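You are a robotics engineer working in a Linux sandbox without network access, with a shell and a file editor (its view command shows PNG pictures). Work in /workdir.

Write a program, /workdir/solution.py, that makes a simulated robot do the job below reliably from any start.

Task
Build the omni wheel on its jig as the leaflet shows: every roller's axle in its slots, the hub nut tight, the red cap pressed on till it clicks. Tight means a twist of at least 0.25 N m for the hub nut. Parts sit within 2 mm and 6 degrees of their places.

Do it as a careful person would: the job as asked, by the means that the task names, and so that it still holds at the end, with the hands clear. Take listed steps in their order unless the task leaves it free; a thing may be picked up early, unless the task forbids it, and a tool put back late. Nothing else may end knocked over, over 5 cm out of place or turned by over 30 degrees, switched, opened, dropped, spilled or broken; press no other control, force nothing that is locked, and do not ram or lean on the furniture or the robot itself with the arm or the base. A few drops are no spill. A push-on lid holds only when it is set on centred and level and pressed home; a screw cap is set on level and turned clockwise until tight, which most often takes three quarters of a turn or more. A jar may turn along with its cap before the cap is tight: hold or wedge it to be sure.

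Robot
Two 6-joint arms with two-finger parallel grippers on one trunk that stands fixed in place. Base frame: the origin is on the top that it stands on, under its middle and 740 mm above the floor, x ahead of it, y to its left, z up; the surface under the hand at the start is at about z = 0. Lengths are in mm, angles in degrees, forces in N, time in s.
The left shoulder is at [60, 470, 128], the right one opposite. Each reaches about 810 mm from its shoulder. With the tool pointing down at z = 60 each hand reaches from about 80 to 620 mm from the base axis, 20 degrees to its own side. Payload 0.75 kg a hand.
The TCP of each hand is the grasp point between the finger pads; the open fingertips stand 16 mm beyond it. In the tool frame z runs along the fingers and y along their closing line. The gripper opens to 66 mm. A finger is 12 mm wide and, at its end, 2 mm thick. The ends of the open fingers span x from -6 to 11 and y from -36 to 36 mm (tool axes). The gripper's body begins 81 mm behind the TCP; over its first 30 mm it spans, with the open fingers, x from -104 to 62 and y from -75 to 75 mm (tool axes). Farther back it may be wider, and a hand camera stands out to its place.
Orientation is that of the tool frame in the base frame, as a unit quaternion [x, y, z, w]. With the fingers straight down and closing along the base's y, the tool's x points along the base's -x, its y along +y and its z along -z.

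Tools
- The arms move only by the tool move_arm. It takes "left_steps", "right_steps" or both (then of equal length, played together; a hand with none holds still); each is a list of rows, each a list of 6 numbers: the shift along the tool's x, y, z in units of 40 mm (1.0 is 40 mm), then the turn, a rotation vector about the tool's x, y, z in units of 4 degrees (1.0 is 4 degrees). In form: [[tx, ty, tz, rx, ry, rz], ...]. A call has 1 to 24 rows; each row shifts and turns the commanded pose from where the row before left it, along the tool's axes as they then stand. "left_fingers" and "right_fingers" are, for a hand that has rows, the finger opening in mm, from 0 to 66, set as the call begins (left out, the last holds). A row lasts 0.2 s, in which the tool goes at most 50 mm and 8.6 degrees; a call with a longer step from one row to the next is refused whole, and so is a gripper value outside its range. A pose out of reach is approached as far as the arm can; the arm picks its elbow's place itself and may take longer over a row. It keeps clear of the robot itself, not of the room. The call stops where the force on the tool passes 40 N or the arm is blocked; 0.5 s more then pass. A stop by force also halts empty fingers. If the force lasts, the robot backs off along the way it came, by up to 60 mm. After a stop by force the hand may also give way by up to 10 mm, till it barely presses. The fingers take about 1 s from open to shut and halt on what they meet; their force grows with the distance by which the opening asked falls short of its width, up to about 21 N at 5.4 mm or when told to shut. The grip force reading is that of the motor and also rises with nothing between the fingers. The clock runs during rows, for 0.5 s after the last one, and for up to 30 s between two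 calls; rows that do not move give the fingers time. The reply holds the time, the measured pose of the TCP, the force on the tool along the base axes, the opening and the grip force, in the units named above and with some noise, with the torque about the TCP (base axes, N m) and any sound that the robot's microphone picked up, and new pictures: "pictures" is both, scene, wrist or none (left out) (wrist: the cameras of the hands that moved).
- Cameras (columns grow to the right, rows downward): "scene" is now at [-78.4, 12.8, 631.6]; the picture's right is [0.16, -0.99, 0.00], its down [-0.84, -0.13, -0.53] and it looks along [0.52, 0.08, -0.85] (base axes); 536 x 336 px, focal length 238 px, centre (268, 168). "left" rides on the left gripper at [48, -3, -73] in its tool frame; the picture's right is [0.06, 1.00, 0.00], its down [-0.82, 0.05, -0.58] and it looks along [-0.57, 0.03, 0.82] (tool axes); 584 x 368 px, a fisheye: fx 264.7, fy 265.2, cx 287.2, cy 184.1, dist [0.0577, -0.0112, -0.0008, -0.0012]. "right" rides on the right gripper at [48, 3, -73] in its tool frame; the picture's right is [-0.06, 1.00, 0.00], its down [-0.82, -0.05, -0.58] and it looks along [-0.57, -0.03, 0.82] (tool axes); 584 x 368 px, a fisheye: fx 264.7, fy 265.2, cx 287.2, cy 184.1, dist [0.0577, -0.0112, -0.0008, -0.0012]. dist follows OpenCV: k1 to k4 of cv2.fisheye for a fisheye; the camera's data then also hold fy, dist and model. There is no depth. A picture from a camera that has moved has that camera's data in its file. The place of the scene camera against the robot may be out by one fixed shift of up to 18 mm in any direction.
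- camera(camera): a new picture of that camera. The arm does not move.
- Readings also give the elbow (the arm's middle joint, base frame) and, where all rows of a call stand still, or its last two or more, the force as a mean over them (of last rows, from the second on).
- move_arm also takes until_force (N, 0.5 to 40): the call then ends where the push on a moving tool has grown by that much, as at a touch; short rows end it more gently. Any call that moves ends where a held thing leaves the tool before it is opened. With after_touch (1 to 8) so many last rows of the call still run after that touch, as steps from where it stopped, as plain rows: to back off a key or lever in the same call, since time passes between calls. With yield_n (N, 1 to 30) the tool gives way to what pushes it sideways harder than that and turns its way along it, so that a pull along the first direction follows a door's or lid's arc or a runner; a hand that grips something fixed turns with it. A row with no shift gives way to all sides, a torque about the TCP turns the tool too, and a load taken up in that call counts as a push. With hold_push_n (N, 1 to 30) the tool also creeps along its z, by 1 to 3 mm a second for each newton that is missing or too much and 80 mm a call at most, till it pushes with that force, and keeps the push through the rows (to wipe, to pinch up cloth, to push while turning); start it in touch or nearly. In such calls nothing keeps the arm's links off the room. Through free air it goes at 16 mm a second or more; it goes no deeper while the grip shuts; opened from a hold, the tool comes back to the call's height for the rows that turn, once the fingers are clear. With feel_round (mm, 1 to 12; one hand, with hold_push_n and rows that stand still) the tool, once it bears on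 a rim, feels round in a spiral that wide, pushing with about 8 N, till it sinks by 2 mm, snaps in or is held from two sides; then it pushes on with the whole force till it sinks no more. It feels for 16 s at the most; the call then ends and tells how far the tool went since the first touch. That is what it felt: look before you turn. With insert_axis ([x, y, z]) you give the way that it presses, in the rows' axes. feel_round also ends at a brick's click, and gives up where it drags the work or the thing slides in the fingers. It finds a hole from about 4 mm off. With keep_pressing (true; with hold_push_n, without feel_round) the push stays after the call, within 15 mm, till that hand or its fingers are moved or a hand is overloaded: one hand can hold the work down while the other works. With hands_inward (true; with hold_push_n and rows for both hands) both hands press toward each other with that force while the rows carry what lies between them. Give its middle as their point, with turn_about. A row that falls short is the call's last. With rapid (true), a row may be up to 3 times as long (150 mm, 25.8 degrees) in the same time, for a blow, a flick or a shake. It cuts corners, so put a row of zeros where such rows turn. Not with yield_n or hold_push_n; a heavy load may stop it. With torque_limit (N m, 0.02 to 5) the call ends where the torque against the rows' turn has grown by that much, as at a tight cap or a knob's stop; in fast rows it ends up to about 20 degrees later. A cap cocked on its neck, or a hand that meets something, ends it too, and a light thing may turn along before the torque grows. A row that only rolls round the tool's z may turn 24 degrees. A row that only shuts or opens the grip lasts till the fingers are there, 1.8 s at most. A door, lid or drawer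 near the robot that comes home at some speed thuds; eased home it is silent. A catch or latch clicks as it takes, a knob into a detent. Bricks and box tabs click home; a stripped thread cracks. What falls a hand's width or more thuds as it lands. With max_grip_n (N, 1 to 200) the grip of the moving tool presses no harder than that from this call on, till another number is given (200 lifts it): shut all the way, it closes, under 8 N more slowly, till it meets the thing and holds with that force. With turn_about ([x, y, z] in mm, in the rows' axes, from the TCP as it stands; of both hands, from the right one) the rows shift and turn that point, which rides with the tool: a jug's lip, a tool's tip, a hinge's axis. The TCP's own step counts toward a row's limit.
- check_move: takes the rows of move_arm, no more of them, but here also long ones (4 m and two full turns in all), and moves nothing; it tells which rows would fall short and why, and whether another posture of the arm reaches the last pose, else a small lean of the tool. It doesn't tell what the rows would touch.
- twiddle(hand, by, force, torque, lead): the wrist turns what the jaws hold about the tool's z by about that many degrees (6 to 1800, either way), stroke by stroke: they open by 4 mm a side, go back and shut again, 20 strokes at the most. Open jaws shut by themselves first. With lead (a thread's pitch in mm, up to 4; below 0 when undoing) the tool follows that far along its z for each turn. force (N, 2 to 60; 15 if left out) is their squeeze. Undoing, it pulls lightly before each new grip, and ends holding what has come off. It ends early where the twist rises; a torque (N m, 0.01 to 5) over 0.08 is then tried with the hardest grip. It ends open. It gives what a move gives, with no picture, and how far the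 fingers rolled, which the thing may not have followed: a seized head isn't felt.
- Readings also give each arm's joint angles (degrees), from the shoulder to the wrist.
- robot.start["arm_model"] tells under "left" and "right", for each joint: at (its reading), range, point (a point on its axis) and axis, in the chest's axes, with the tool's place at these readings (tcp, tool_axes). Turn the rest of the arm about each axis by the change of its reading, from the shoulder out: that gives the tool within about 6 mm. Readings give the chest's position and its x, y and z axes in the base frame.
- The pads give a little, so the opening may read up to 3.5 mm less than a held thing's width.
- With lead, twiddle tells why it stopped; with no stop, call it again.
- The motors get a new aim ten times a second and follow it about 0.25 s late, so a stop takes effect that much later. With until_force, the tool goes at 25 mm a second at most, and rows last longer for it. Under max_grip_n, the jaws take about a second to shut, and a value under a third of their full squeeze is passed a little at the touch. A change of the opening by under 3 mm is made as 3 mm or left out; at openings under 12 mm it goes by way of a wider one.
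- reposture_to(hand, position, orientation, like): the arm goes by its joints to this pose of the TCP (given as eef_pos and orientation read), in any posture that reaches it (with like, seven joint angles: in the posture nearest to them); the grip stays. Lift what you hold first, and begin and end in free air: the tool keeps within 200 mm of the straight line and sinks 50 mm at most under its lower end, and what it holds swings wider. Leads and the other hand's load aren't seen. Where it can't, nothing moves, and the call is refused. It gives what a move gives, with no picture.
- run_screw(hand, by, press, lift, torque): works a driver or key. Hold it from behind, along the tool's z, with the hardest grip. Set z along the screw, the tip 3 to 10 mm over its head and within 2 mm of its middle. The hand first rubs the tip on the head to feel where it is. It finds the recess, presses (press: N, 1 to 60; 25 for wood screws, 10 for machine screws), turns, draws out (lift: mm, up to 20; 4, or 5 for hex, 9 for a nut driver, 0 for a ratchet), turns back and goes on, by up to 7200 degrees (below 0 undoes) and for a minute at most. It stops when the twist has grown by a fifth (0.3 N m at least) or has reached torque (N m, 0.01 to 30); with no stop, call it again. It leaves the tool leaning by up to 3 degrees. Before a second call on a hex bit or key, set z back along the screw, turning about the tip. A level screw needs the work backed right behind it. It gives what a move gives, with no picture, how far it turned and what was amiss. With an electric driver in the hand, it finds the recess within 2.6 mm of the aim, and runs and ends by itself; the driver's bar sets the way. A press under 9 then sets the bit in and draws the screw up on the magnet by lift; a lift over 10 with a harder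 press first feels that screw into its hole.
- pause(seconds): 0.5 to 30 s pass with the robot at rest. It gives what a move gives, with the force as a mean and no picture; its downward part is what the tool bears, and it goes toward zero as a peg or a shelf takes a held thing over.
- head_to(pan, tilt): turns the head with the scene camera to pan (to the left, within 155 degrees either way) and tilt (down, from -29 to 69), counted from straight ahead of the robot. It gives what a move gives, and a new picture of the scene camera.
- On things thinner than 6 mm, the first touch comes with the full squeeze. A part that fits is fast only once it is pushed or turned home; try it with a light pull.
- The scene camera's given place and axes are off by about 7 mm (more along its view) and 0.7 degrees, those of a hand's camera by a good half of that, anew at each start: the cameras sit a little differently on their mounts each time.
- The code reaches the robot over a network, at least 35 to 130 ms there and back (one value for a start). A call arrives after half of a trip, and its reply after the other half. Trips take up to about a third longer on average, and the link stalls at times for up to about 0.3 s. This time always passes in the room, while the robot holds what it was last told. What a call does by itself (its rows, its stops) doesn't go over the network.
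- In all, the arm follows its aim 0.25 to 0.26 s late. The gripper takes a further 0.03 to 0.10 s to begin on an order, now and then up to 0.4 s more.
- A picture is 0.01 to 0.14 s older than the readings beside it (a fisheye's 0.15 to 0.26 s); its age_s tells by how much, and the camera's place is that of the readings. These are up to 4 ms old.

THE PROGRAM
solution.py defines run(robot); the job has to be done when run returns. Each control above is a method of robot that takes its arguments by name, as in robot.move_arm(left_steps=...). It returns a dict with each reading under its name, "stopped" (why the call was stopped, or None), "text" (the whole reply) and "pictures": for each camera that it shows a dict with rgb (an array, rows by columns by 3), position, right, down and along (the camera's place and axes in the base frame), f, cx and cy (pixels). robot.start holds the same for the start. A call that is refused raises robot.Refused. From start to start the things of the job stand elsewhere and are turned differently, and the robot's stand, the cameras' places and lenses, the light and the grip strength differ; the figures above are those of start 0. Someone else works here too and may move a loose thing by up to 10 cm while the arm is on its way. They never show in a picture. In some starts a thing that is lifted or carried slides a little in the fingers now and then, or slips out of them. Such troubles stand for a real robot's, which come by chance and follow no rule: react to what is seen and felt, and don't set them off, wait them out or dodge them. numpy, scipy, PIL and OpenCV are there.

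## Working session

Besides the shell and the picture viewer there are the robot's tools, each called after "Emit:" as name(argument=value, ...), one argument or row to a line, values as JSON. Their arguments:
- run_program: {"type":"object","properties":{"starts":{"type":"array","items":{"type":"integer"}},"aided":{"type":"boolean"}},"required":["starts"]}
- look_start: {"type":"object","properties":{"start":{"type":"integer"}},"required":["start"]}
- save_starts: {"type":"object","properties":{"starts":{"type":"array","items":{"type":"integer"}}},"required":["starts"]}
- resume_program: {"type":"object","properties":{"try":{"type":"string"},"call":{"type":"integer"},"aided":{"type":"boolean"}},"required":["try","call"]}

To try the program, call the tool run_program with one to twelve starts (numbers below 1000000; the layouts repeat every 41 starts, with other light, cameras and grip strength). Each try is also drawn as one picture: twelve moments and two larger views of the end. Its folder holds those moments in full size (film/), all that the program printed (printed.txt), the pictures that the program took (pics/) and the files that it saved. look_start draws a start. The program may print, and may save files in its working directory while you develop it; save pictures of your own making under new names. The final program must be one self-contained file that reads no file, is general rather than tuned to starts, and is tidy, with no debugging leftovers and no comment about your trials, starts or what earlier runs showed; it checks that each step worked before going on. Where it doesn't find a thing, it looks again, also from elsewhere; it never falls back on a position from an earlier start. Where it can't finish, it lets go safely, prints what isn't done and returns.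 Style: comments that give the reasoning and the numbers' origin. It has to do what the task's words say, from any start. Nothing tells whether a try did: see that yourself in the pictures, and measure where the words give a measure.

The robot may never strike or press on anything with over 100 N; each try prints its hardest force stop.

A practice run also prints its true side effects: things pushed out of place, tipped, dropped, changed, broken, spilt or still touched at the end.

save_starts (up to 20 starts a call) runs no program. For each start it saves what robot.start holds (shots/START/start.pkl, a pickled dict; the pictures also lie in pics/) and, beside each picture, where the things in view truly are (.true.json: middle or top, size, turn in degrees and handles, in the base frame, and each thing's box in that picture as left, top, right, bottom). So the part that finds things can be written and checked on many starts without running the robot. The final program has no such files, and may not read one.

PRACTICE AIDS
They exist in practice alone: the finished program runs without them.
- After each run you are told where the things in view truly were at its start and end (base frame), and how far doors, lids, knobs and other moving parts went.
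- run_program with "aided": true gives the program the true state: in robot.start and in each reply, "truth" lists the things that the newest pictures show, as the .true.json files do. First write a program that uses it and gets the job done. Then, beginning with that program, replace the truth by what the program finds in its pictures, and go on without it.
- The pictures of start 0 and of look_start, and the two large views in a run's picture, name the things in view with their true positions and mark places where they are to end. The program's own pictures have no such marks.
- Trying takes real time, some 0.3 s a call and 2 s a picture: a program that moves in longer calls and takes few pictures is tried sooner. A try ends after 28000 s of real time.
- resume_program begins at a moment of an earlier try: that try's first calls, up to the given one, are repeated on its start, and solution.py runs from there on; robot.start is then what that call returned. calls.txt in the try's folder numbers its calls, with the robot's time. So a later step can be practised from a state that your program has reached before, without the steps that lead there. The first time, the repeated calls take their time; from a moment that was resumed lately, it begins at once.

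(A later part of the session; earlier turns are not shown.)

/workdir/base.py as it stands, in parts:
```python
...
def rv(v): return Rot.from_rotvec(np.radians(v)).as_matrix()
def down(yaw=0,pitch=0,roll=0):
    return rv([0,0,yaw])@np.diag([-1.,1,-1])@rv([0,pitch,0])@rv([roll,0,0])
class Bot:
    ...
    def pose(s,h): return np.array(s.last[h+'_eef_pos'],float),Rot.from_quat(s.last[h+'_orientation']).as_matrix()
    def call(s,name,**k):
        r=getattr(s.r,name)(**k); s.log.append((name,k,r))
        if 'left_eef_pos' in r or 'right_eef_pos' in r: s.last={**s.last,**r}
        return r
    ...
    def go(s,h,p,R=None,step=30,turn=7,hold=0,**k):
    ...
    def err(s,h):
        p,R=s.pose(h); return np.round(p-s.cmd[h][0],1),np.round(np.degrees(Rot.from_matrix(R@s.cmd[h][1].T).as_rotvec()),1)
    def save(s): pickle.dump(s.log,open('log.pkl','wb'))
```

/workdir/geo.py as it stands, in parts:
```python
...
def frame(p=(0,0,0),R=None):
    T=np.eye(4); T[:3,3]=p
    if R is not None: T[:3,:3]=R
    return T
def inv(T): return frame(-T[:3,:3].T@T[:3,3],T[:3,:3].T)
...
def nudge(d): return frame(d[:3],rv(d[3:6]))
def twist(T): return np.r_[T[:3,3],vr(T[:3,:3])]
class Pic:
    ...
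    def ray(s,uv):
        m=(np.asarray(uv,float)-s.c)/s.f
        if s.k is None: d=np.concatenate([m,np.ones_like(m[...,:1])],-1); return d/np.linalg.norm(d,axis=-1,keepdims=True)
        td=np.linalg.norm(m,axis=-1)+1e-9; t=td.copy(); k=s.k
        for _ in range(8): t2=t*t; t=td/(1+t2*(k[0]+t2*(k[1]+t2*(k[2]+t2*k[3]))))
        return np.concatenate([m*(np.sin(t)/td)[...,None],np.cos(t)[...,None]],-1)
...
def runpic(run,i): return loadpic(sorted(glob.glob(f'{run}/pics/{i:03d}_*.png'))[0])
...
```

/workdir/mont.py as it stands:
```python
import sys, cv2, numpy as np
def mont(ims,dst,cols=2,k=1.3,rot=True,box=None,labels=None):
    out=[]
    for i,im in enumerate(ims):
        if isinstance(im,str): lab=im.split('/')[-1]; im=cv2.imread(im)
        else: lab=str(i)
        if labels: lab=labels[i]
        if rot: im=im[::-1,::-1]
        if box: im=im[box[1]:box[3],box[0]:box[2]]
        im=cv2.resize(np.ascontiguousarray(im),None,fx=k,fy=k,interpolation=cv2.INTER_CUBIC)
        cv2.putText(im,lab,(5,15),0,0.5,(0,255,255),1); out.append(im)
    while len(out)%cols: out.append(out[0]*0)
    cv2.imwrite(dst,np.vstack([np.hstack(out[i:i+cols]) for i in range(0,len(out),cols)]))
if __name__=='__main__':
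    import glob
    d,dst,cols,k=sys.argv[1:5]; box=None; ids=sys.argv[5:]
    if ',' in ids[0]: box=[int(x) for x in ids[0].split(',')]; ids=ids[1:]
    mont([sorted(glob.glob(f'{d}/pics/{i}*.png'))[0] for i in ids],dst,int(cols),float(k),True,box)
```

View /workdir/v/a.png

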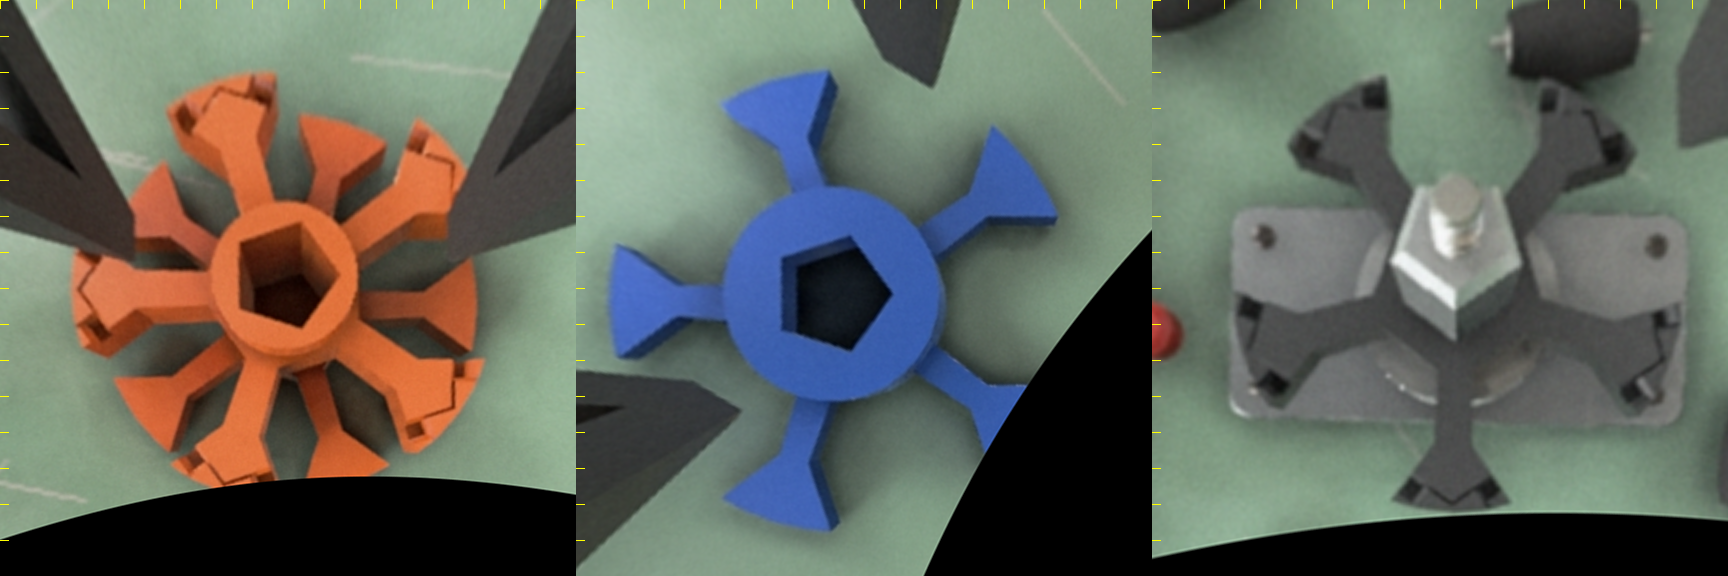

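```bash
cd /workdir; cat > e2.py <<'E'
def run(robot):
    b=Bot(robot)
    rng=np.random.default_rng(0)
    def rep(h,p,R):
        r=b.call('reposture_to',hand=h,position=[float(x) for x in p],orientation=[float(x) for x in Rot.from_matrix(R).as_quat()])
        b.cmd[h]=(np.array(p,float),R); print('rep',b.err(h),r['t'],r[h+'_force']); return r
    r=rep('left',[200,60,200],down(-60)); print(r['text'])
    print(b.call('check_move',left_steps=[[0,0,1,0,0,0],[-8,0,0,0,0,0]]))
    rep('right',[300,-350,200],down(30))
    for h in('left','right'):
        for w in (66,45,24,0):
            r=b.go(h,b.cmd[h][0],hold=6,pictures='wrist',**{h+'_fingers':w}); print(h,w,r[h+'_grip_width'],r[h+'_grasp_force'],len(b.log)-1)
        r=b.go(h,b.cmd[h][0],hold=6,**{h+'_fingers':66})
    # the right camera looks at the left hand
    rep('left',[180,40,130],down(-60))
    rep('right',[180,-90,150],down(90,-45))
    for yaw in (-90,0,-45):
        b.go('left',b.cmd['left'][0],down(yaw),hold=2)
        b.call('camera',camera='right'); print('side',len(b.log)-1)
    rep('right',[300,-350,200],down(30))
    h='left'
    b.go(h,[180,100,180],down(-50))
    b.go(h,[278,125,150],down(-50))
    p0=np.array([278,125,150.])
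    print('walk from',len(b.log))
    for i in range(40):
        s=[2,4,8,12][i%4]
        p=b.cmd[h][0]+rng.normal(size=3)*s*[0.6,0.6,1]
        p=np.clip(p,p0-15,p0+15)
        R=down(-50)@rv(rng.normal(size=3)*1.0)
        b.go(h,p,R,hold=1,pictures='wrist')
    print('walk to',len(b.log))
    for i in range(16):
        yaw=rng.uniform(-150,50)
        p=np.array([300,100,160])+rv([0,0,yaw])@[-30+rng.normal()*10,rng.normal()*15,0]
        b.go(h,p,down(yaw,rng.normal()*8+5,rng.normal()*8),hold=1,pictures='wrist')
    print('wide to',len(b.log))
    b.go(h,[180,188,160],down(-50))
    b.go(h,[180,188,60],hold=2,pictures='wrist')
    r=b.call('move_arm',left_steps=[[0,0,0.1,0,0,0]]*20,until_force=8,pictures='wrist'); print(r['text'])
    for i in range(2):
        r=b.call('move_arm',left_steps=[[0]*6]*2); print(r['left_eef_pos'],r['left_force'])
    for i in range(6):
        r=b.call('move_arm',left_steps=[[0,0,-0.05,0,0,0]]); print(r['left_eef_pos'],r['left_force'])
    r=b.call('move_arm',left_steps=[[0]*6],left_fingers=0,pictures='wrist'); print(r['text'])
    b.cmd[h]=b.pose(h)
    r=b.go(h,b.cmd[h][0]+[0,0,50],hold=1,pictures='wrist'); print([t for t in r['truth'] if t['centre'][2]>25],r['left_eef_pos'],r['left_grip_width'])
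    b.go(h,[180,188,170])
    for a in (144,):
        c=np.array([300,100,0])+rv([0,0,a])@[52,0,0]
        for yaw,lean in ((a-270,15),(a-90,-15)):
            b.go(h,c+[0,0,170],down(yaw,0,lean))
            for z in (110,85,70):
                r=b.go(h,c+[0,0,z],hold=1,pictures='wrist'); print([t for t in r['truth'] if t['centre'][2]>25 and t['name']=='rubber roller'],r['left_eef_pos'],r['left_grip_width'],len(b.log)-1)
            b.go(h,c+[0,0,170])
    b.save()
E
cat base.py e2.py > solution.py
```

```text
(no output)
```

Emit:
run_program(
  starts=[0],
  aided=true,
)

```text
start 0: the program crashed; ended at 0 s after 1 calls; force stops 0; side effects: none; picture: runs/006_start0/film.png
truly, at the start (base frame, mm): rubber roller middle [140.0, 326.0, 12.0], turned -132.0 degrees; rubber roller middle [132.0, -23.0, 12.0], turned 171.0 degrees; rubber roller middle [180.0, 188.0, 12.0], turned -50.0 degrees; rubber roller middle [126.0, 107.0, 12.0], turned 104.0 degrees; rubber roller middle [456.0, 156.0, 12.0], turned -92.0 degrees; rubber roller middle [445.0, 42.0, 12.0], turned -78.0 degrees; rubber roller middle [259.0, 2.0, 12.0], turned 170.0 degrees; rubber roller middle [386.0, -205.0, 12.0], turned 171.0 degrees; rubber roller middle [405.0, 187.0, 12.0], turned 119.0 degrees; rubber roller middle [387.0, 67.0, 12.0], turned 96.0 degrees; middle plate middle [465.0, 496.0, 18.0], turned -142.0 degrees; cover plate middle [201.0, -244.0, 9.0], turned -140.0 degrees; hub nut middle [516.0, -193.0, 6.0], turned -17.0 degrees; thread cap middle [292.0, 201.0, 7.0], turned -89.0 degrees; hub plate middle [298.0, 100.0, 66.0], turned -90.0 degrees; roller rack middle [340.0, -70.0, 10.0], turned -90.0 degrees
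truly, at the end (base frame, mm): rubber roller middle [140.0, 326.0, 12.0], turned -132.0 degrees; rubber roller middle [132.0, -23.0, 12.0], turned 171.0 degrees; rubber roller middle [180.0, 188.0, 12.0], turned -50.0 degrees; rubber roller middle [126.0, 107.0, 12.0], turned 104.0 degrees; rubber roller middle [456.0, 156.0, 12.0], turned -92.0 degrees; rubber roller middle [445.0, 42.0, 12.0], turned -78.0 degrees; rubber roller middle [259.0, 2.0, 12.0], turned 170.0 degrees; rubber roller middle [386.0, -205.0, 12.0], turned 171.0 degrees; rubber roller middle [405.0, 187.0, 12.0], turned 119.0 degrees; rubber roller middle [387.0, 67.0, 12.0], turned 96.0 degrees; middle plate middle [465.0, 496.0, 18.0], turned -142.0 degrees; cover plate middle [201.0, -244.0, 9.0], turned -140.0 degrees; hub nut middle [516.0, -193.0, 6.0], turned -17.0 degrees; thread cap middle [292.0, 201.0, 7.0], turned -89.0 degrees; hub plate middle [298.0, 100.0, 66.0], turned -90.0 degrees; roller rack middle [340.0, -70.0, 10.0], turned -90.0 degrees
Traceback (most recent call last):
  File "solution.py", line 42, in run
    r=rep('left',[200,60,200],down(-60)); print(r['text'])
  File "solution.py", line 40, in rep
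    r=b.call('reposture_to',hand=h,position=[float(x) for x in p],orientation=[float(x) for x in Rot.from_matrix(R).as_quat()])
  File "solution.py", line 12, in call
    r=getattr(s.r,name)(**k); s.log.append((name,k,r))
Refused: it found no way there; nothing moved
```

```bash
cd /workdir; python3 - <<'E'
s=open('e2.py').read()
s=s.replace("""        r=b.call('reposture_to',hand=h,position=[float(x) for x in p],orientation=[float(x) for x in Rot.from_matrix(R).as_quat()])
""","""        try: r=b.call('reposture_to',hand=h,position=[float(x) for x in p],orientation=[float(x) for x in Rot.from_matrix(R).as_quat()])
        except robot.Refused as e: print('refused',h,p,e); r=b.go(h,p,R)
""")
s=s.replace("    rep('right',[300,-350,200],down(30))\n    for h in","    for h in").replace("    r=rep('left',[200,60,200]","    rep('right',[300,-350,200],down(30))\n    r=rep('left',[200,60,200]")
open('e2.py','w').write(s)
E
cat base.py e2.py > solution.py
```

```text
(no output)
```

Emit:
run_program(
  starts=[0],
  aided=true,
)

```text
start 0: the program ran to its end; ended at 158 s after 105 calls; force stops 0; side effects: ow roller02 is still touched; picture: runs/007_start0/film.png
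truly, at the start (base frame, mm): rubber roller middle [140.0, 326.0, 12.0], turned -132.0 degrees; rubber roller middle [132.0, -23.0, 12.0], turned 171.0 degrees; rubber roller middle [180.0, 188.0, 12.0], turned -50.0 degrees; rubber roller middle [126.0, 107.0, 12.0], turned 104.0 degrees; rubber roller middle [456.0, 156.0, 12.0], turned -92.0 degrees; rubber roller middle [445.0, 42.0, 12.0], turned -78.0 degrees; rubber roller middle [259.0, 2.0, 12.0], turned 170.0 degrees; rubber roller middle [386.0, -205.0, 12.0], turned 171.0 degrees; rubber roller middle [405.0, 187.0, 12.0], turned 119.0 degrees; rubber roller middle [387.0, 67.0, 12.0], turned 96.0 degrees; middle plate middle [465.0, 496.0, 18.0], turned -142.0 degrees; cover plate middle [201.0, -244.0, 9.0], turned -140.0 degrees; hub nut middle [516.0, -193.0, 6.0], turned -17.0 degrees; thread cap middle [292.0, 201.0, 7.0], turned -89.0 degrees; hub plate middle [298.0, 100.0, 66.0], turned -90.0 degrees; roller rack middle [340.0, -70.0, 10.0], turned -90.0 degrees
truly, at the end (base frame, mm): rubber roller middle [140.0, 326.0, 12.0], turned -132.0 degrees; rubber roller middle [132.0, -23.0, 12.0], turned 171.0 degrees; rubber roller middle [261.0, 139.0, 157.0], turned 54.0 degrees; rubber roller middle [126.0, 107.0, 12.0], turned 104.0 degrees; rubber roller middle [445.0, 42.0, 12.0], turned -78.0 degrees; rubber roller middle [259.0, 2.0, 12.0], turned 170.0 degrees; rubber roller middle [386.0, -205.0, 12.0], turned 171.0 degrees; rubber roller middle [405.0, 187.0, 12.0], turned 119.0 degrees; rubber roller middle [387.0, 67.0, 12.0], turned 96.0 degrees; middle plate middle [465.0, 496.0, 18.0], turned -142.0 degrees; cover plate middle [201.0, -244.0, 9.0], turned -140.0 degrees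; hub nut middle [516.0, -193.0, 6.0], turned -17.0 degrees; thread cap middle [292.0, 201.0, 7.0], turned -89.0 degrees; hub plate middle [298.0, 100.0, 66.0], turned -90.0 degrees; roller rack middle [340.0, 270.0, 10.0], turned -90.0 degrees; roller rack middle [340.0, -70.0, 10.0], turned -90.0 degrees
.2, 0.3, 1.4]
[180.8, 187.3, 16.7] [-0.7, 0.6, 1.9]
[180.3, 188.4, 16.7] [-0.5, 0.5, -0.8]
[179.8, 189.5, 17.0] [-0.4, 0.0, -2.1]
[179.8, 189.4, 17.1] [-0.2, -0.2, -3.1]
[179.4, 190.6, 17.1] [0.0, -0.1, -4.6]
[178.8, 191.7, 17.9] [0.5, 0.3, -4.9]
[178.9, 191.5, 20.1] [-0.5, -0.6, -4.8]
t: 137.6
left_eef_pos: [179.7, 191.6, 21.4]
left_orientation: [0.423, 0.906, 0.009, -0.008]
left_force: [0.7, -0.8, 0.2]
left_mean force: [0.73, -0.75, -2.26]
left_wrist_torque: [-0.01, -0.02, 0.0]
left_grip_width: 23.0
left_grasp_force: 20.9
left_joint angles: [66.8, 4.9, 0.0, 127.1, -0.2, 49.5, 16.8]
left_elbow: [93.0, 392.1, 422.1]
right_eef_pos: [299.4, -350.3, 195.5]
right_orientation: [-0.259, 0.966, -0.002, -0.009]
right_force: [-0.2, -0.2, -1.1]
right_mean force: [0.08, 0.18, -0.06]
right_wrist_torque: [0.0, 0.02, 0.03]
right_grip_width: 65.9
right_grasp_force: 0.1
right_joint angles: [26.6, -16.1, 0.0, 113.3, -0.1, 83.9, -3.5]
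right_elbow: [37.0, -482.1, 433.1]
left joints allow a turn about the tool's z of: [190.0, -150.0]
chest position: [0.1, 0.0, 127.7]
chest axes: [[1.0, 0.0, 0.0], [0.0, 1.0, 0.0], [0.0, 0.0, 1.0]]
head pan, tilt: [8.9, 58.1]
[{'name': 'rubber roller', 'centre': [185.0, 194.0, 61.0], 'size': [50.0, 24.0, 24.0], 'yaw': -50.0, 'tilt': 28, 'foot_top_z': [44.0, 77.0]}, {'name': 'hub plate', 'centre': [298.0, 100.0, 66.0], 'size': [122.0, 119.0, 95.0], 'yaw': -90.0, 'tilt': 0, 'foot_top_z': [18.0, 114.0]}] [178.6, 193.5, 69.7] 23.0
[{'name': 'rubber roller', 'centre': [254.0, 127.0, 117.0], 'size': [50.0, 24.0, 24.0], 'yaw': -125.0, 'tilt': 43, 'foot_top_z': [99.0, 136.0]}] [256.7, 127.3, 125.2] 23.0 96
[{'name': 'rubber roller', 'centre': [254.0, 128.0, 91.0], 'size': [50.0, 24.0, 24.0], 'yaw': -125.0, 'tilt': 43, 'foot_top_z': [73.0, 110.0]}] [257.5, 127.6, 99.3] 23.0 97
[{'name': 'rubber roller', 'centre': [256.0, 126.0, 77.0], 'size': [50.0, 24.0, 24.0], 'yaw': -125.0, 'tilt': 43, 'foot_top_z': [59.0, 96.0]}] [258.8, 125.9, 85.0] 23.0 98
[{'name': 'rubber roller', 'centre': [262.0, 138.0, 115.0], 'size': [50.0, 24.0, 24.0], 'yaw': 54.0, 'tilt': 15, 'foot_top_z': [99.0, 131.0]}] [257.9, 128.1, 123.0] 23.0 102
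[{'name': 'rubber roller', 'centre': [262.0, 137.0, 91.0], 'size': [50.0, 24.0, 24.0], 'yaw': 54.0, 'tilt': 15, 'foot_top_z': [75.0, 107.0]}] [258.6, 127.2, 98.8] 23.0 103
[{'name': 'rubber roller', 'centre': [263.0, 136.0, 77.0], 'size': [50.0, 24.0, 24.0], 'yaw': 54.0, 'tilt': 15, 'foot_top_z': [61.0, 93.0]}] [259.4, 126.4, 85.2] 23.0 104
```

```bash
cd /workdir; grep -v -E '^(right_|chest|head|left_elbow|left_wrist|left_gra)' runs/007_start0/printed.txt | cut -c1-420 | head -52; python3 mont.py runs/007_start0 v/a.png 3 1 005 006 007 019 021 023 091 092 096 098 102 104
```

```text
rep (array([ 0.9,  2. , -6.8]), array([-0.9,  1.5, -0.1])) 2.3 [5.1, 2.2, 2.3]
rep (array([ 0.6,  4.3, -4.8]), array([1.2, 0.4, 0.8])) 3.5 [-2.4, 6.5, -1.5]
t: 3.5
left_eef_pos: [200.6, 64.3, 195.2]
left_orientation: [0.494, 0.869, 0.007, -0.008]
left_force: [-2.4, 6.5, -1.5]
left_grip_width: 65.9
left_joint angles: [70.9, 14.7, 0.0, 76.9, 0.0, 89.7, 11.6]
{'stopped': None, 'text': 'left hand would fall short: row 2 (row 2: the arm is stretched; short by 191.0 mm and 0.0 degrees; no clear posture reaches the last pose from here)', 'left hand would fall short': 'row 2 (row 2: the arm is stretched; short by 191.0 mm and 0.0 degrees; no clear posture reaches the last pose from here)', 'truth': [{'name': 'rubber roller', 'centre': [140.0, 326.0, 12.0], 'size': [50.0, 24.0,
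left 66 65.9 0.1 4
left 45 45.0 0.1 5
left 24 23.9 0.2 6
left 0 0.0 16.4 7
right 66 65.9 0.0 9
right 45 45.0 0.1 10
right 24 23.9 0.0 11
right 0 0.0 16.4 12
rep (array([1.9, 0.7, 0.1]), array([ 0.2,  0.1, -0.2])) 27.6 [0.7, -1.0, 3.1]
rep (array([ 1. , -0.7, -0.1]), array([-0.1,  0.2, -0. ])) 29.4 [1.8, -1.0, 2.8]
side 17
side 19
side 21
rep (array([ -1.3,   1.2, -11.1]), array([-0.9,  2. ,  0.4])) 39.3 [1.0, 1.5, -3.5]
walk from 25
walk to 65
wide to 81
t: 129.7
left_eef_pos: [180.8, 187.2, 16.6]
left_orientation: [0.426, 0.904, -0.001, 0.0]
left_force: [-0.2, 1.4, 3.5]
left_grip_width: 65.7
left_joint angles: [66.8, 5.5, 0.0, 127.5, 0.1, 47.0, 16.2]
left joints allow a turn about the tool's z of: [190.0, -150.0]
stopped in row 13 (left hand): the force on the tool changed by as much as was asked; the commanded pose now lies on the row's line, as far along as the tool got
[180.8, 187.3, 16.7] [-1.2, 0.3, 1.4]
[180.8, 187.3, 16.7] [-0.7, 0.6, 1.9]
[180.3, 188.4, 16.7] [-0.5, 0.5, -0.8]
[179.8, 189.5, 17.0] [-0.4, 0.0, -2.1]
[179.8, 189.4, 17.1] [-0.2, -0.2, -3.1]
[179.4, 190.6, 17.1] [0.0, -0.1, -4.6]
[178.8, 191.7, 17.9] [0.5, 0.3, -4.9]
[178.9, 191.5, 20.1] [-0.5, -0.6, -4.8]
t: 137.6
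left_eef_pos: [179.7, 191.6, 21.4]
left_orientation: [0.423, 0.906, 0.009, -0.008]
left_force: [0.7, -0.8, 0.2]
left_mean force: [0.73, -0.75, -2.26]
left_grip_width: 23.0
left_joint angles: [66.8, 4.9, 0.0, 127.1, -0.2, 49.5, 16.8]
left joints allow a turn about the tool's z of: [190.0, -150.0]
[{'name': 'rubber roller', 'centre': [185.0, 194.0, 61.0], 'size': [50.0, 24.0, 24.0], 'yaw': -50.0, 'tilt': 28, 'foot_top_z': [44.0, 77.0]}, {'name': 'hub plate', 'centre': [298.0, 100.0, 66.0], 'size': [122.0, 119.0, 95.0], 'yaw': -90.0, 'tilt': 0, 'foot_top_z': [18.0, 114.0]}] [178.6, 193.5, 69.7] 23.0
[{'name': 'rubber roller', 'centre': [254.0, 127.0, 117.0], 'size': [50.0, 24.0, 24.0], 'yaw': -125.0, 'tilt': 43, 'foot_top_z': [99.0, 136.0]}] [256.7, 127.3, 125.2] 23.0 96Traceback (most recent call last):
  File "/workdir/mont.py", line 18, in <module>
    mont([sorted(glob.glob(f'{d}/pics/{i}*.png'))[0] for i in ids],dst,int(cols),float(k),True,box)
          ~~~~~~~~~~~~~~~~~~~~~~~~~~~~~~~~~~~~~~~^^^
IndexError: list index out of range
```

```bash
cd /workdir; ls runs/007_start0/pics/*.png | xargs -n1 basename | tr '\n' ' ' | sed 's/_left.png//g'; python3 mont.py runs/007_start0 v/a.png 3 1 005 006 007 017 019 021 083 092 096 098 102 104
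```

```text
000 000_right.png 000_scene.png 004 006 007 008 011_right.png 012_right.png 014_right.png 015_right.png 021_right.png 024_right.png 026_right.png 031 032 033 034 036 037 038 039 040 041 043 044 045 046 047 048 050 051 052 053 054 055 057 058 059 060 061 062 064 065 066 067 068 069 071 072 073 074 075 076 078 079 080 082 083 085 086 087 089 090 091 093 094 095 097 098 101 102 112 114 117 118 120 125 126 127 Traceback (most recent call last):
  File "/workdir/mont.py", line 18, in <module>
    mont([sorted(glob.glob(f'{d}/pics/{i}*.png'))[0] for i in ids],dst,int(cols),float(k),True,box)
          ~~~~~~~~~~~~~~~~~~~~~~~~~~~~~~~~~~~~~~~^^^
IndexError: list index out of range
```

View /workdir/v/a.png

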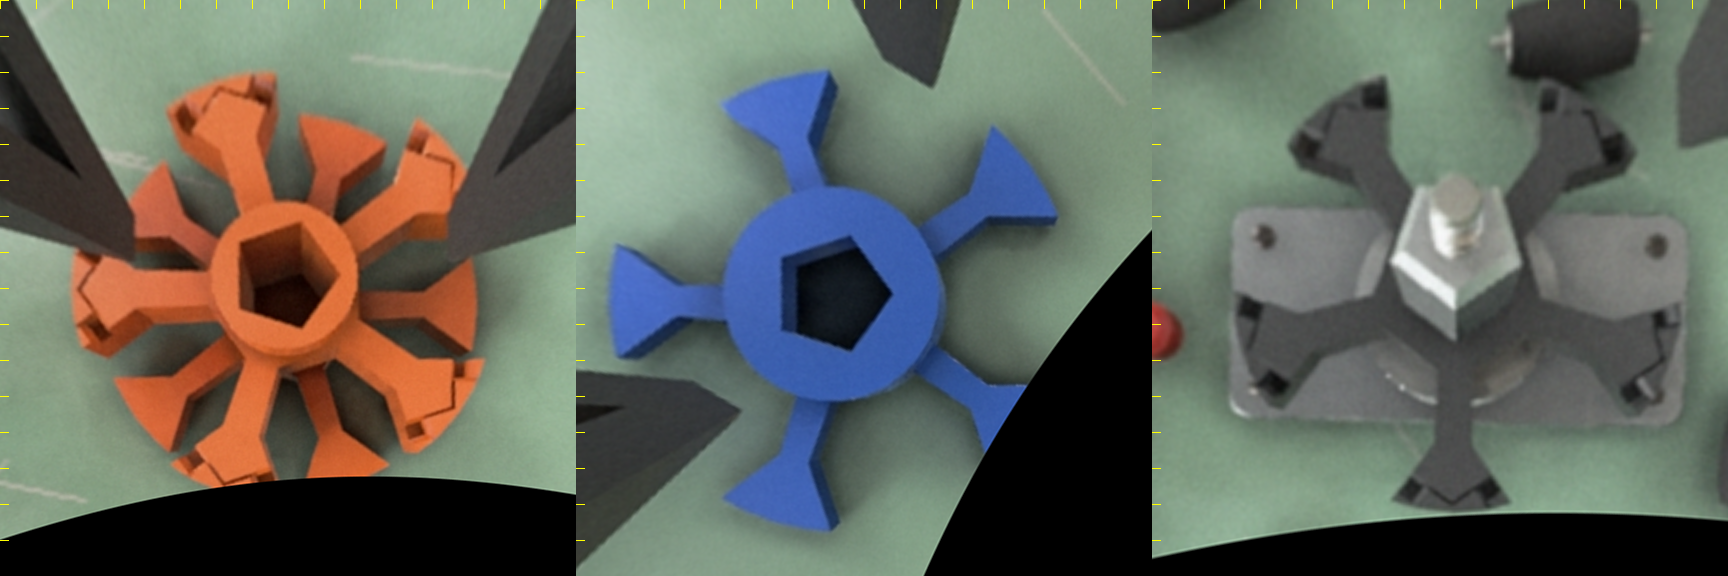

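```bash
cd /workdir; python3 mont.py runs/007_start0 v/a.png 3 1 006 007 008 021 024 026 101 114 117 120 125 127
```

```text
(no output)
```

View /workdir/v/a.png

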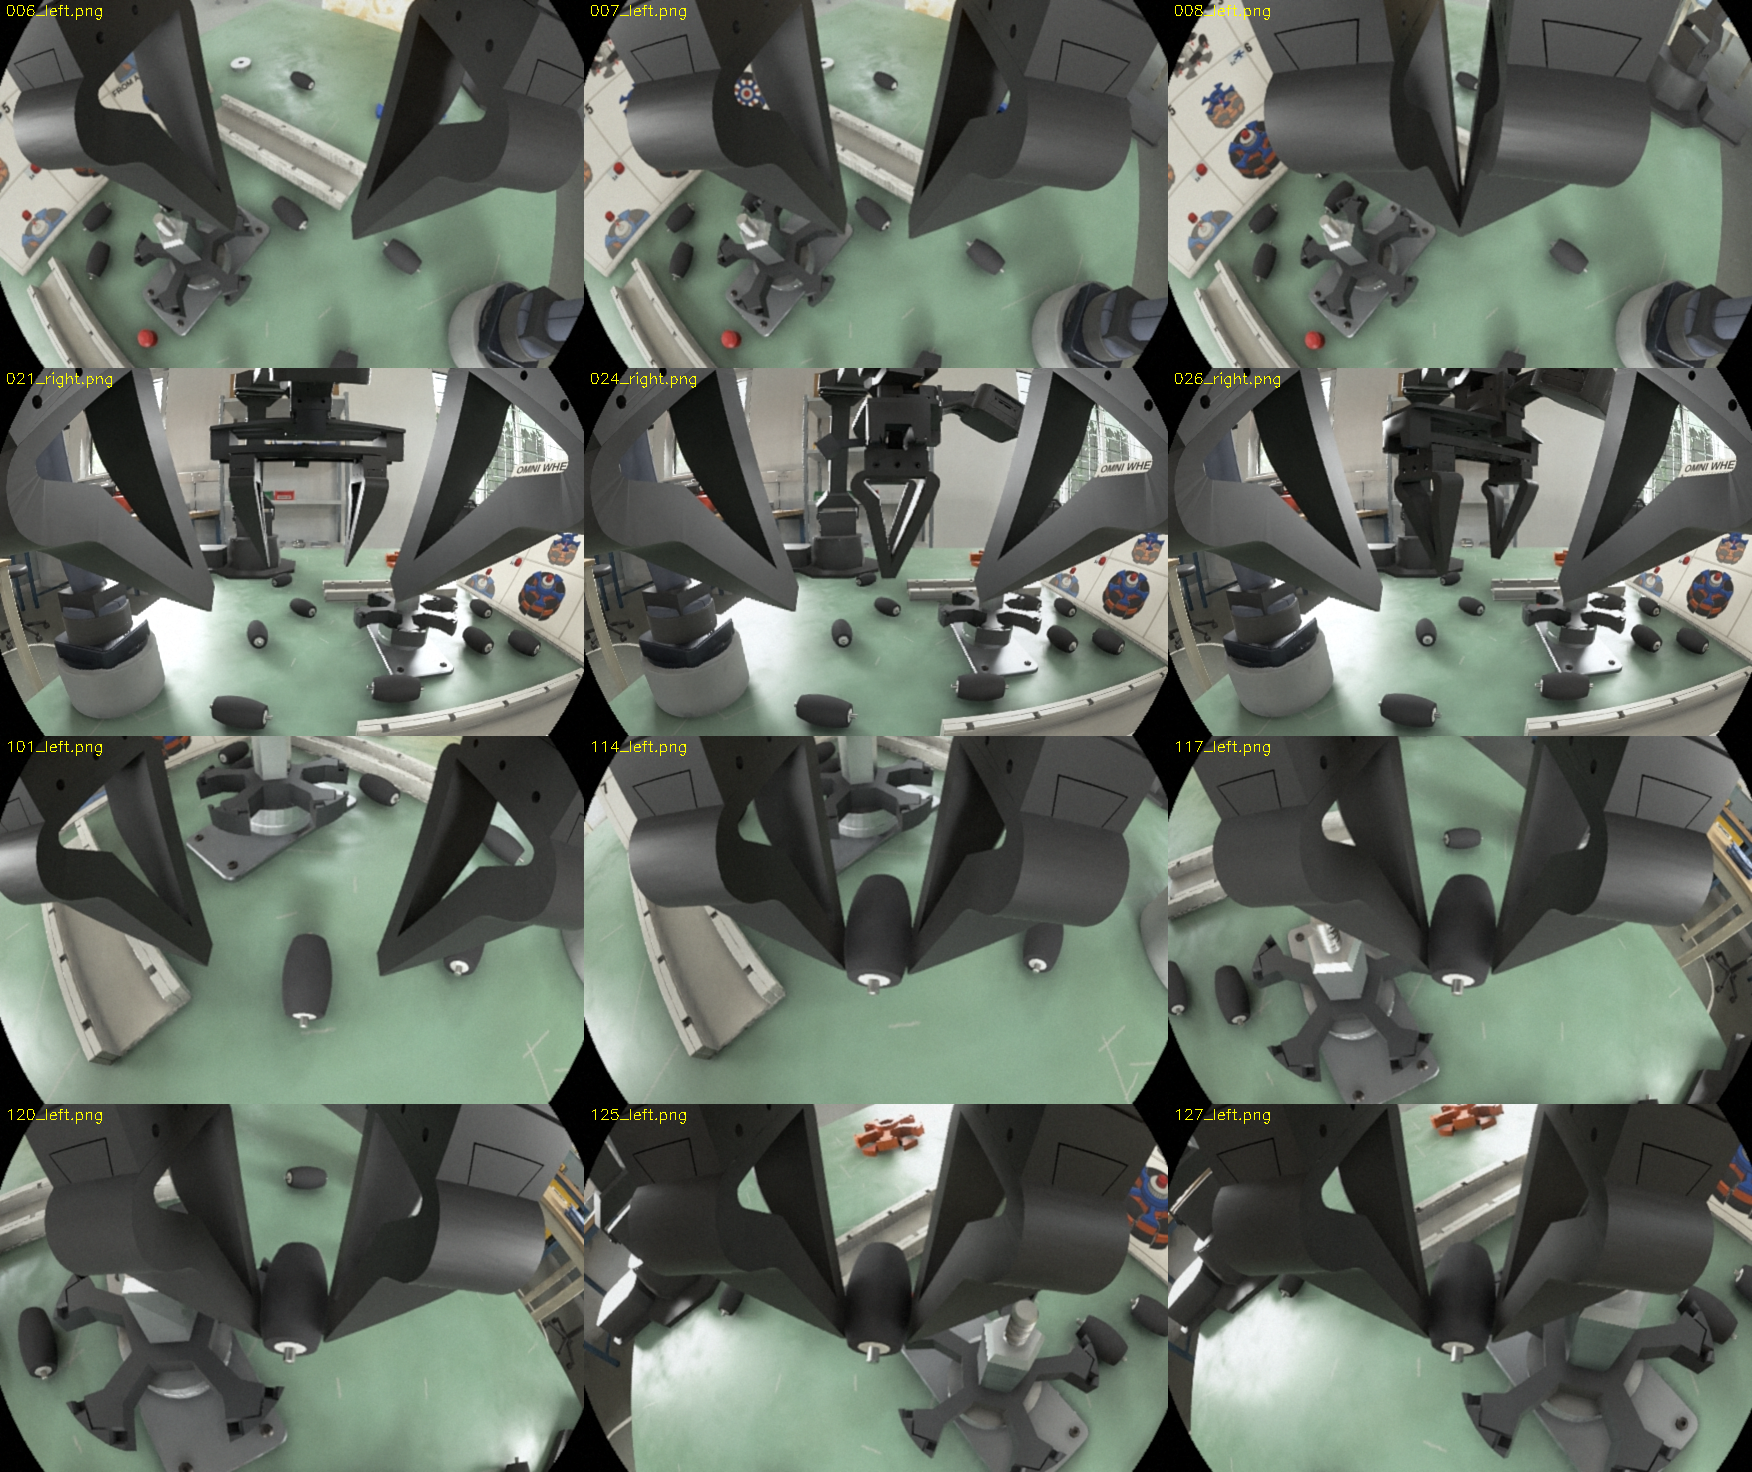

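```bash
cd /workdir; python3 - <<'E'
from geo import *
import cv2
r='runs/007_start0'
def z(i,box,k,g=0.55):
    im=runpic(r,i).rgb[box[1]:box[3],box[0]:box[2],::-1]
    im=cv2.resize((255*(im/255.)**g).astype(np.uint8),None,fx=k,fy=k,interpolation=cv2.INTER_CUBIC)
    for x in range(-(-box[0]//20)*20,box[2],20): X=int((x-box[0]+.5)*k); cv2.line(im,(X,0),(X,6),(0,0,255)); cv2.putText(im,str(x),(X-10,16),0,0.35,(0,0,255))
    for y in range(-(-box[1]//20)*20,box[3],20): Y=int((y-box[1]+.5)*k); cv2.line(im,(0,Y),(6,Y),(0,0,255)); cv2.putText(im,str(y),(8,Y+4),0,0.35,(0,0,255))
    return im
a=np.hstack([z(4,(292,110,584,368),3),z(7,(292,110,584,368),3)])
b=np.hstack([z(21,(190,150,336,290),6),z(24,(210,150,356,290),6)])
cv2.imwrite('v/a.png',np.vstack([a,b]))
E
```

```text
(no output)
```

View /workdir/v/a.png

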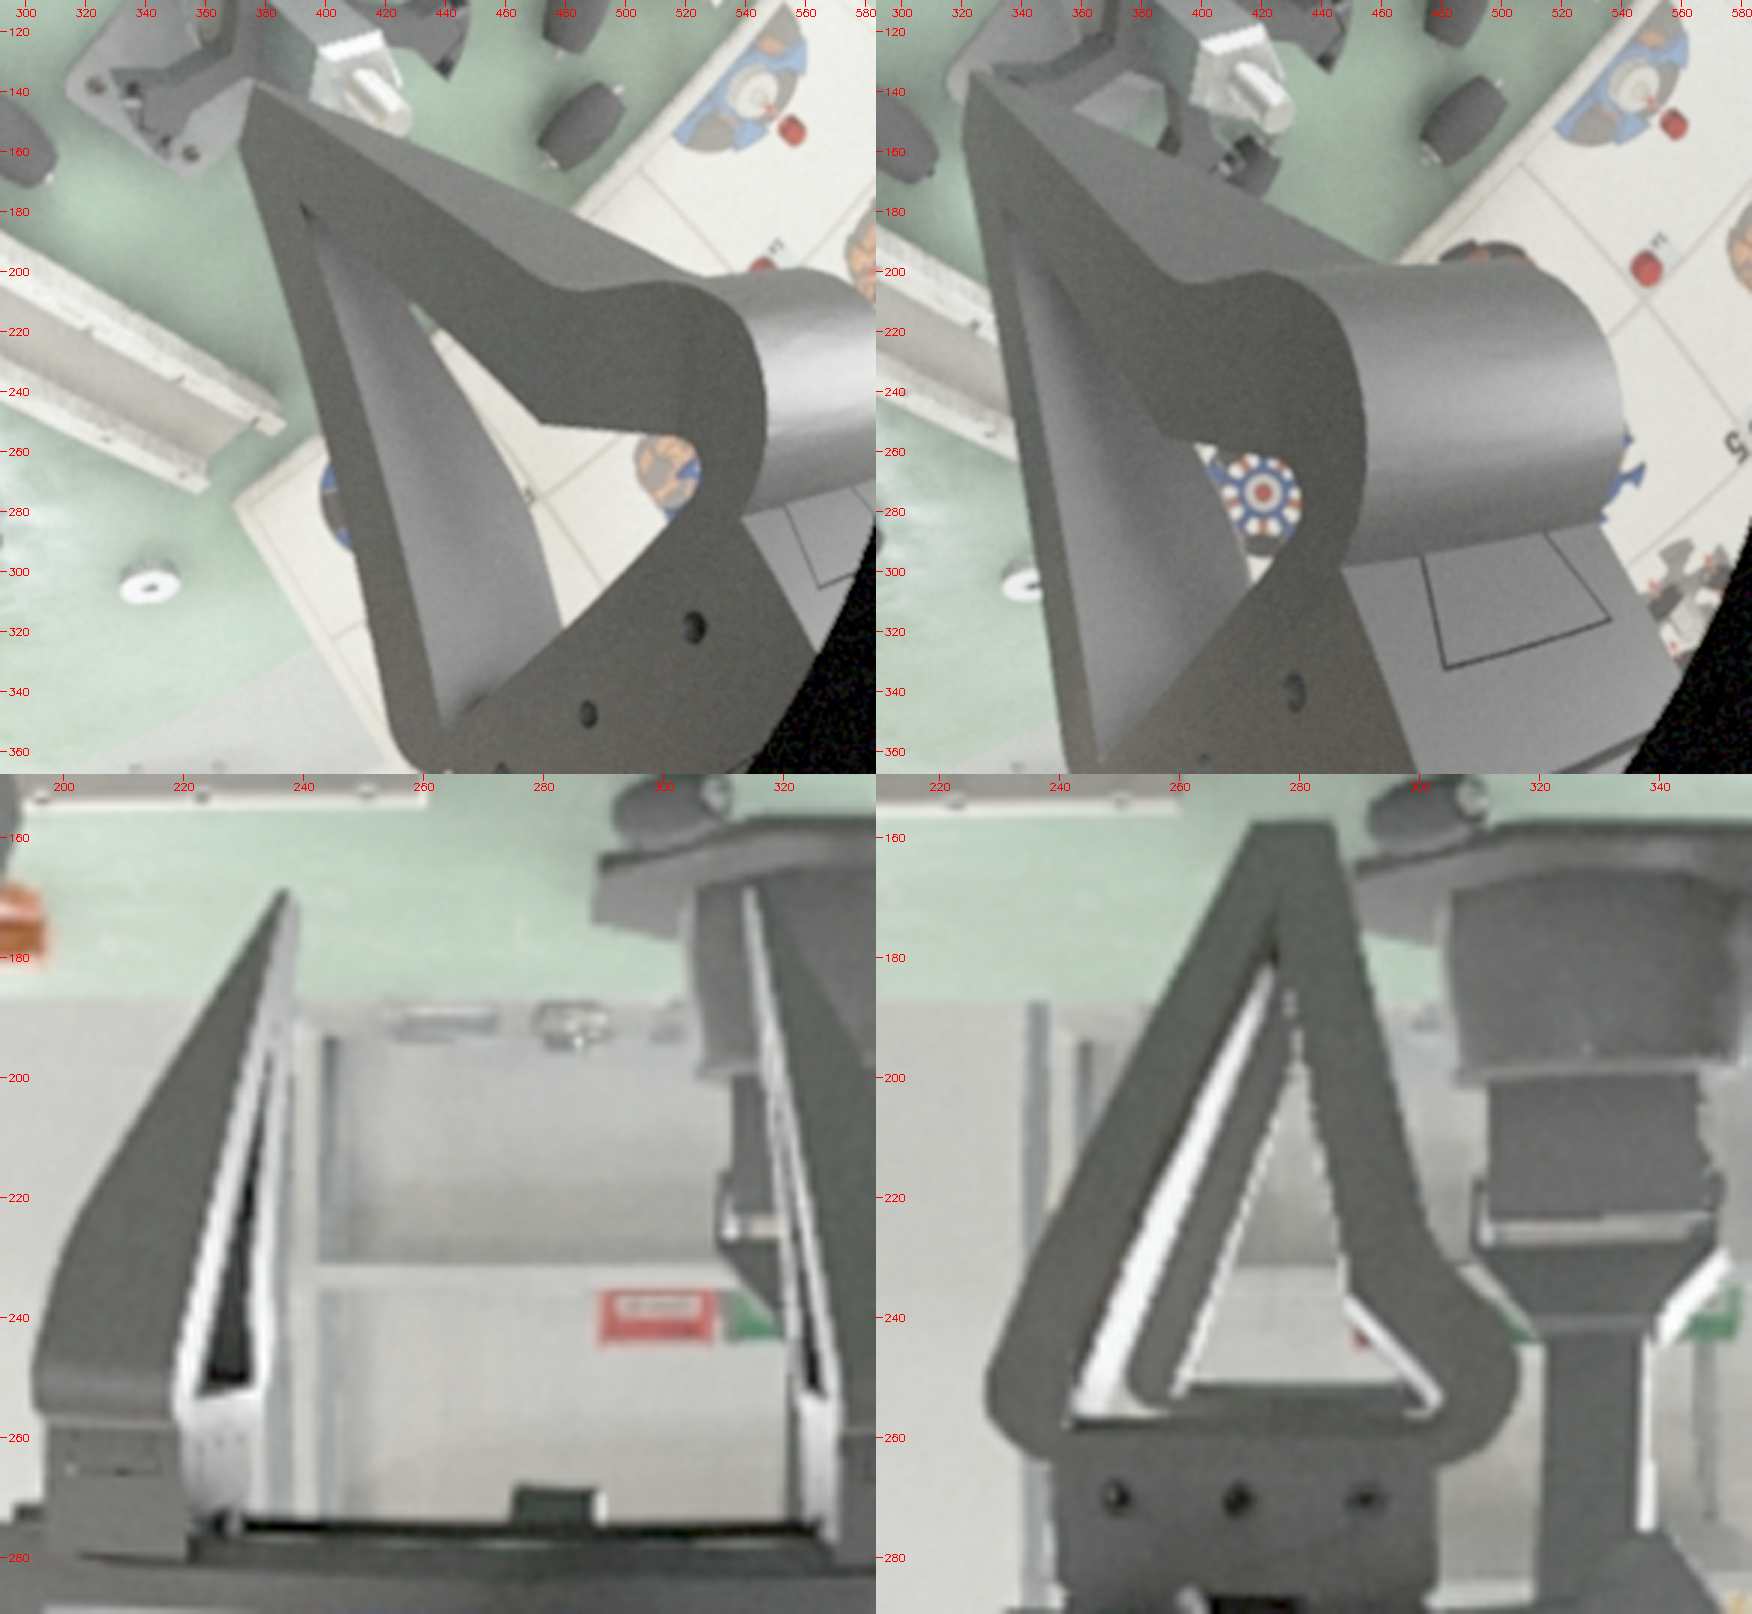

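```bash
cd /workdir; python3 - <<'E'
from geo import *
r='runs/007_start0'
log=pickle.load(open(r+'/log.pkl','rb'))
def tool(rep,h): return frame(rep[h+'_eef_pos'],Rot.from_quat(rep[h+'_orientation']).as_matrix())
for h in ('left','right'):
    X=[twist(inv(tool(l[2],h))@Pic(l[2]['pictures'][h]).T) for l in log if h in l[2].get('pictures',{}) and h+'_eef_pos' in l[2]]
    print(h,np.mean(X,0).round(2),np.std(X,0).round(2))
    if h=='left': C=nudge(np.mean(X,0))
p=Pic(log[4][2]['pictures']['left'])
def tri(a,b):
    A=np.zeros((3,3));B=np.zeros(3)
    for uv,w in((a,65.9),(b,23.9)):
        d=C[:3,:3]@p.ray(uv); o=C[:3,3]-[0,w/2,0]; M=np.eye(3)-np.outer(d,d); A+=M;B+=M@o
    return np.linalg.solve(A,B).round(1)
for n,a,b in [('tipnear',(377,138),(323,134)),('tipfar',(371.5,158),(321,156)),('knee',(478,205),(394,203)),('base',(538,281),(447,299)),('hole',(522.5,318.5),(431.5,340)),('oknee',(527,202),(457,198)),('apex',(392,177),(333,177)),('farbase',(440,352),(367,363)),('bulge',(547,248),(455,256)),('bulge0',(514,203),(421,199.5)),('sq',(553,279),(473,295)),('sq2',(565,305.5),(481,332.5)),('sq3',(576,272.5),(515,287))]:
    print(n,tri(a,b))
print(log[4][2].keys())
E
```

```text
left [ 47.49  -2.75 -72.05 -28.15 -26.46  83.61] [0.21 0.26 0.14 0.06 0.05 0.05]
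right [ 48.38   2.28 -72.85 -26.89 -28.57  90.18] [0.14 0.24 0.12 0.02 0.03 0.02]
tipnear [ 8.3  0.9 16.9]
tipfar [-2.1  1.7 19.3]
knee [ 18.4   7.3 -35. ]
base [ 18.7   8.8 -56.2]
hole [ 11.6   8.9 -59.3]
oknee [ 22.6  17.9 -38.7]
apex [1.2 3.2 0.1]
farbase [-17.7   8.6 -52.7]
bulge [ 24.3   8.3 -53.5]
bulge0 [ 25.6   6.7 -43.3]
sq [ 18.9  13.3 -56.5]
sq2 [ 19.2  11.6 -62.4]
sq3 [ 19.1  22.5 -56.6]
dict_keys(['stopped', 'text', 't', 'left_eef_pos', 'left_orientation', 'left_force', 'left_mean force', 'left_wrist_torque', 'left_grip_width', 'left_grasp_force', 'left_joint angles', 'left_elbow', 'right_eef_pos', 'right_orientation', 'right_force', 'right_mean force', 'right_wrist_torque', 'right_grip_width', 'right_grasp_force', 'right_joint angles', 'right_elbow', "left joints allow a turn about the tool's z of", 'chest position', 'chest axes', 'head pan, tilt', 'truth', 'pictures'])
```

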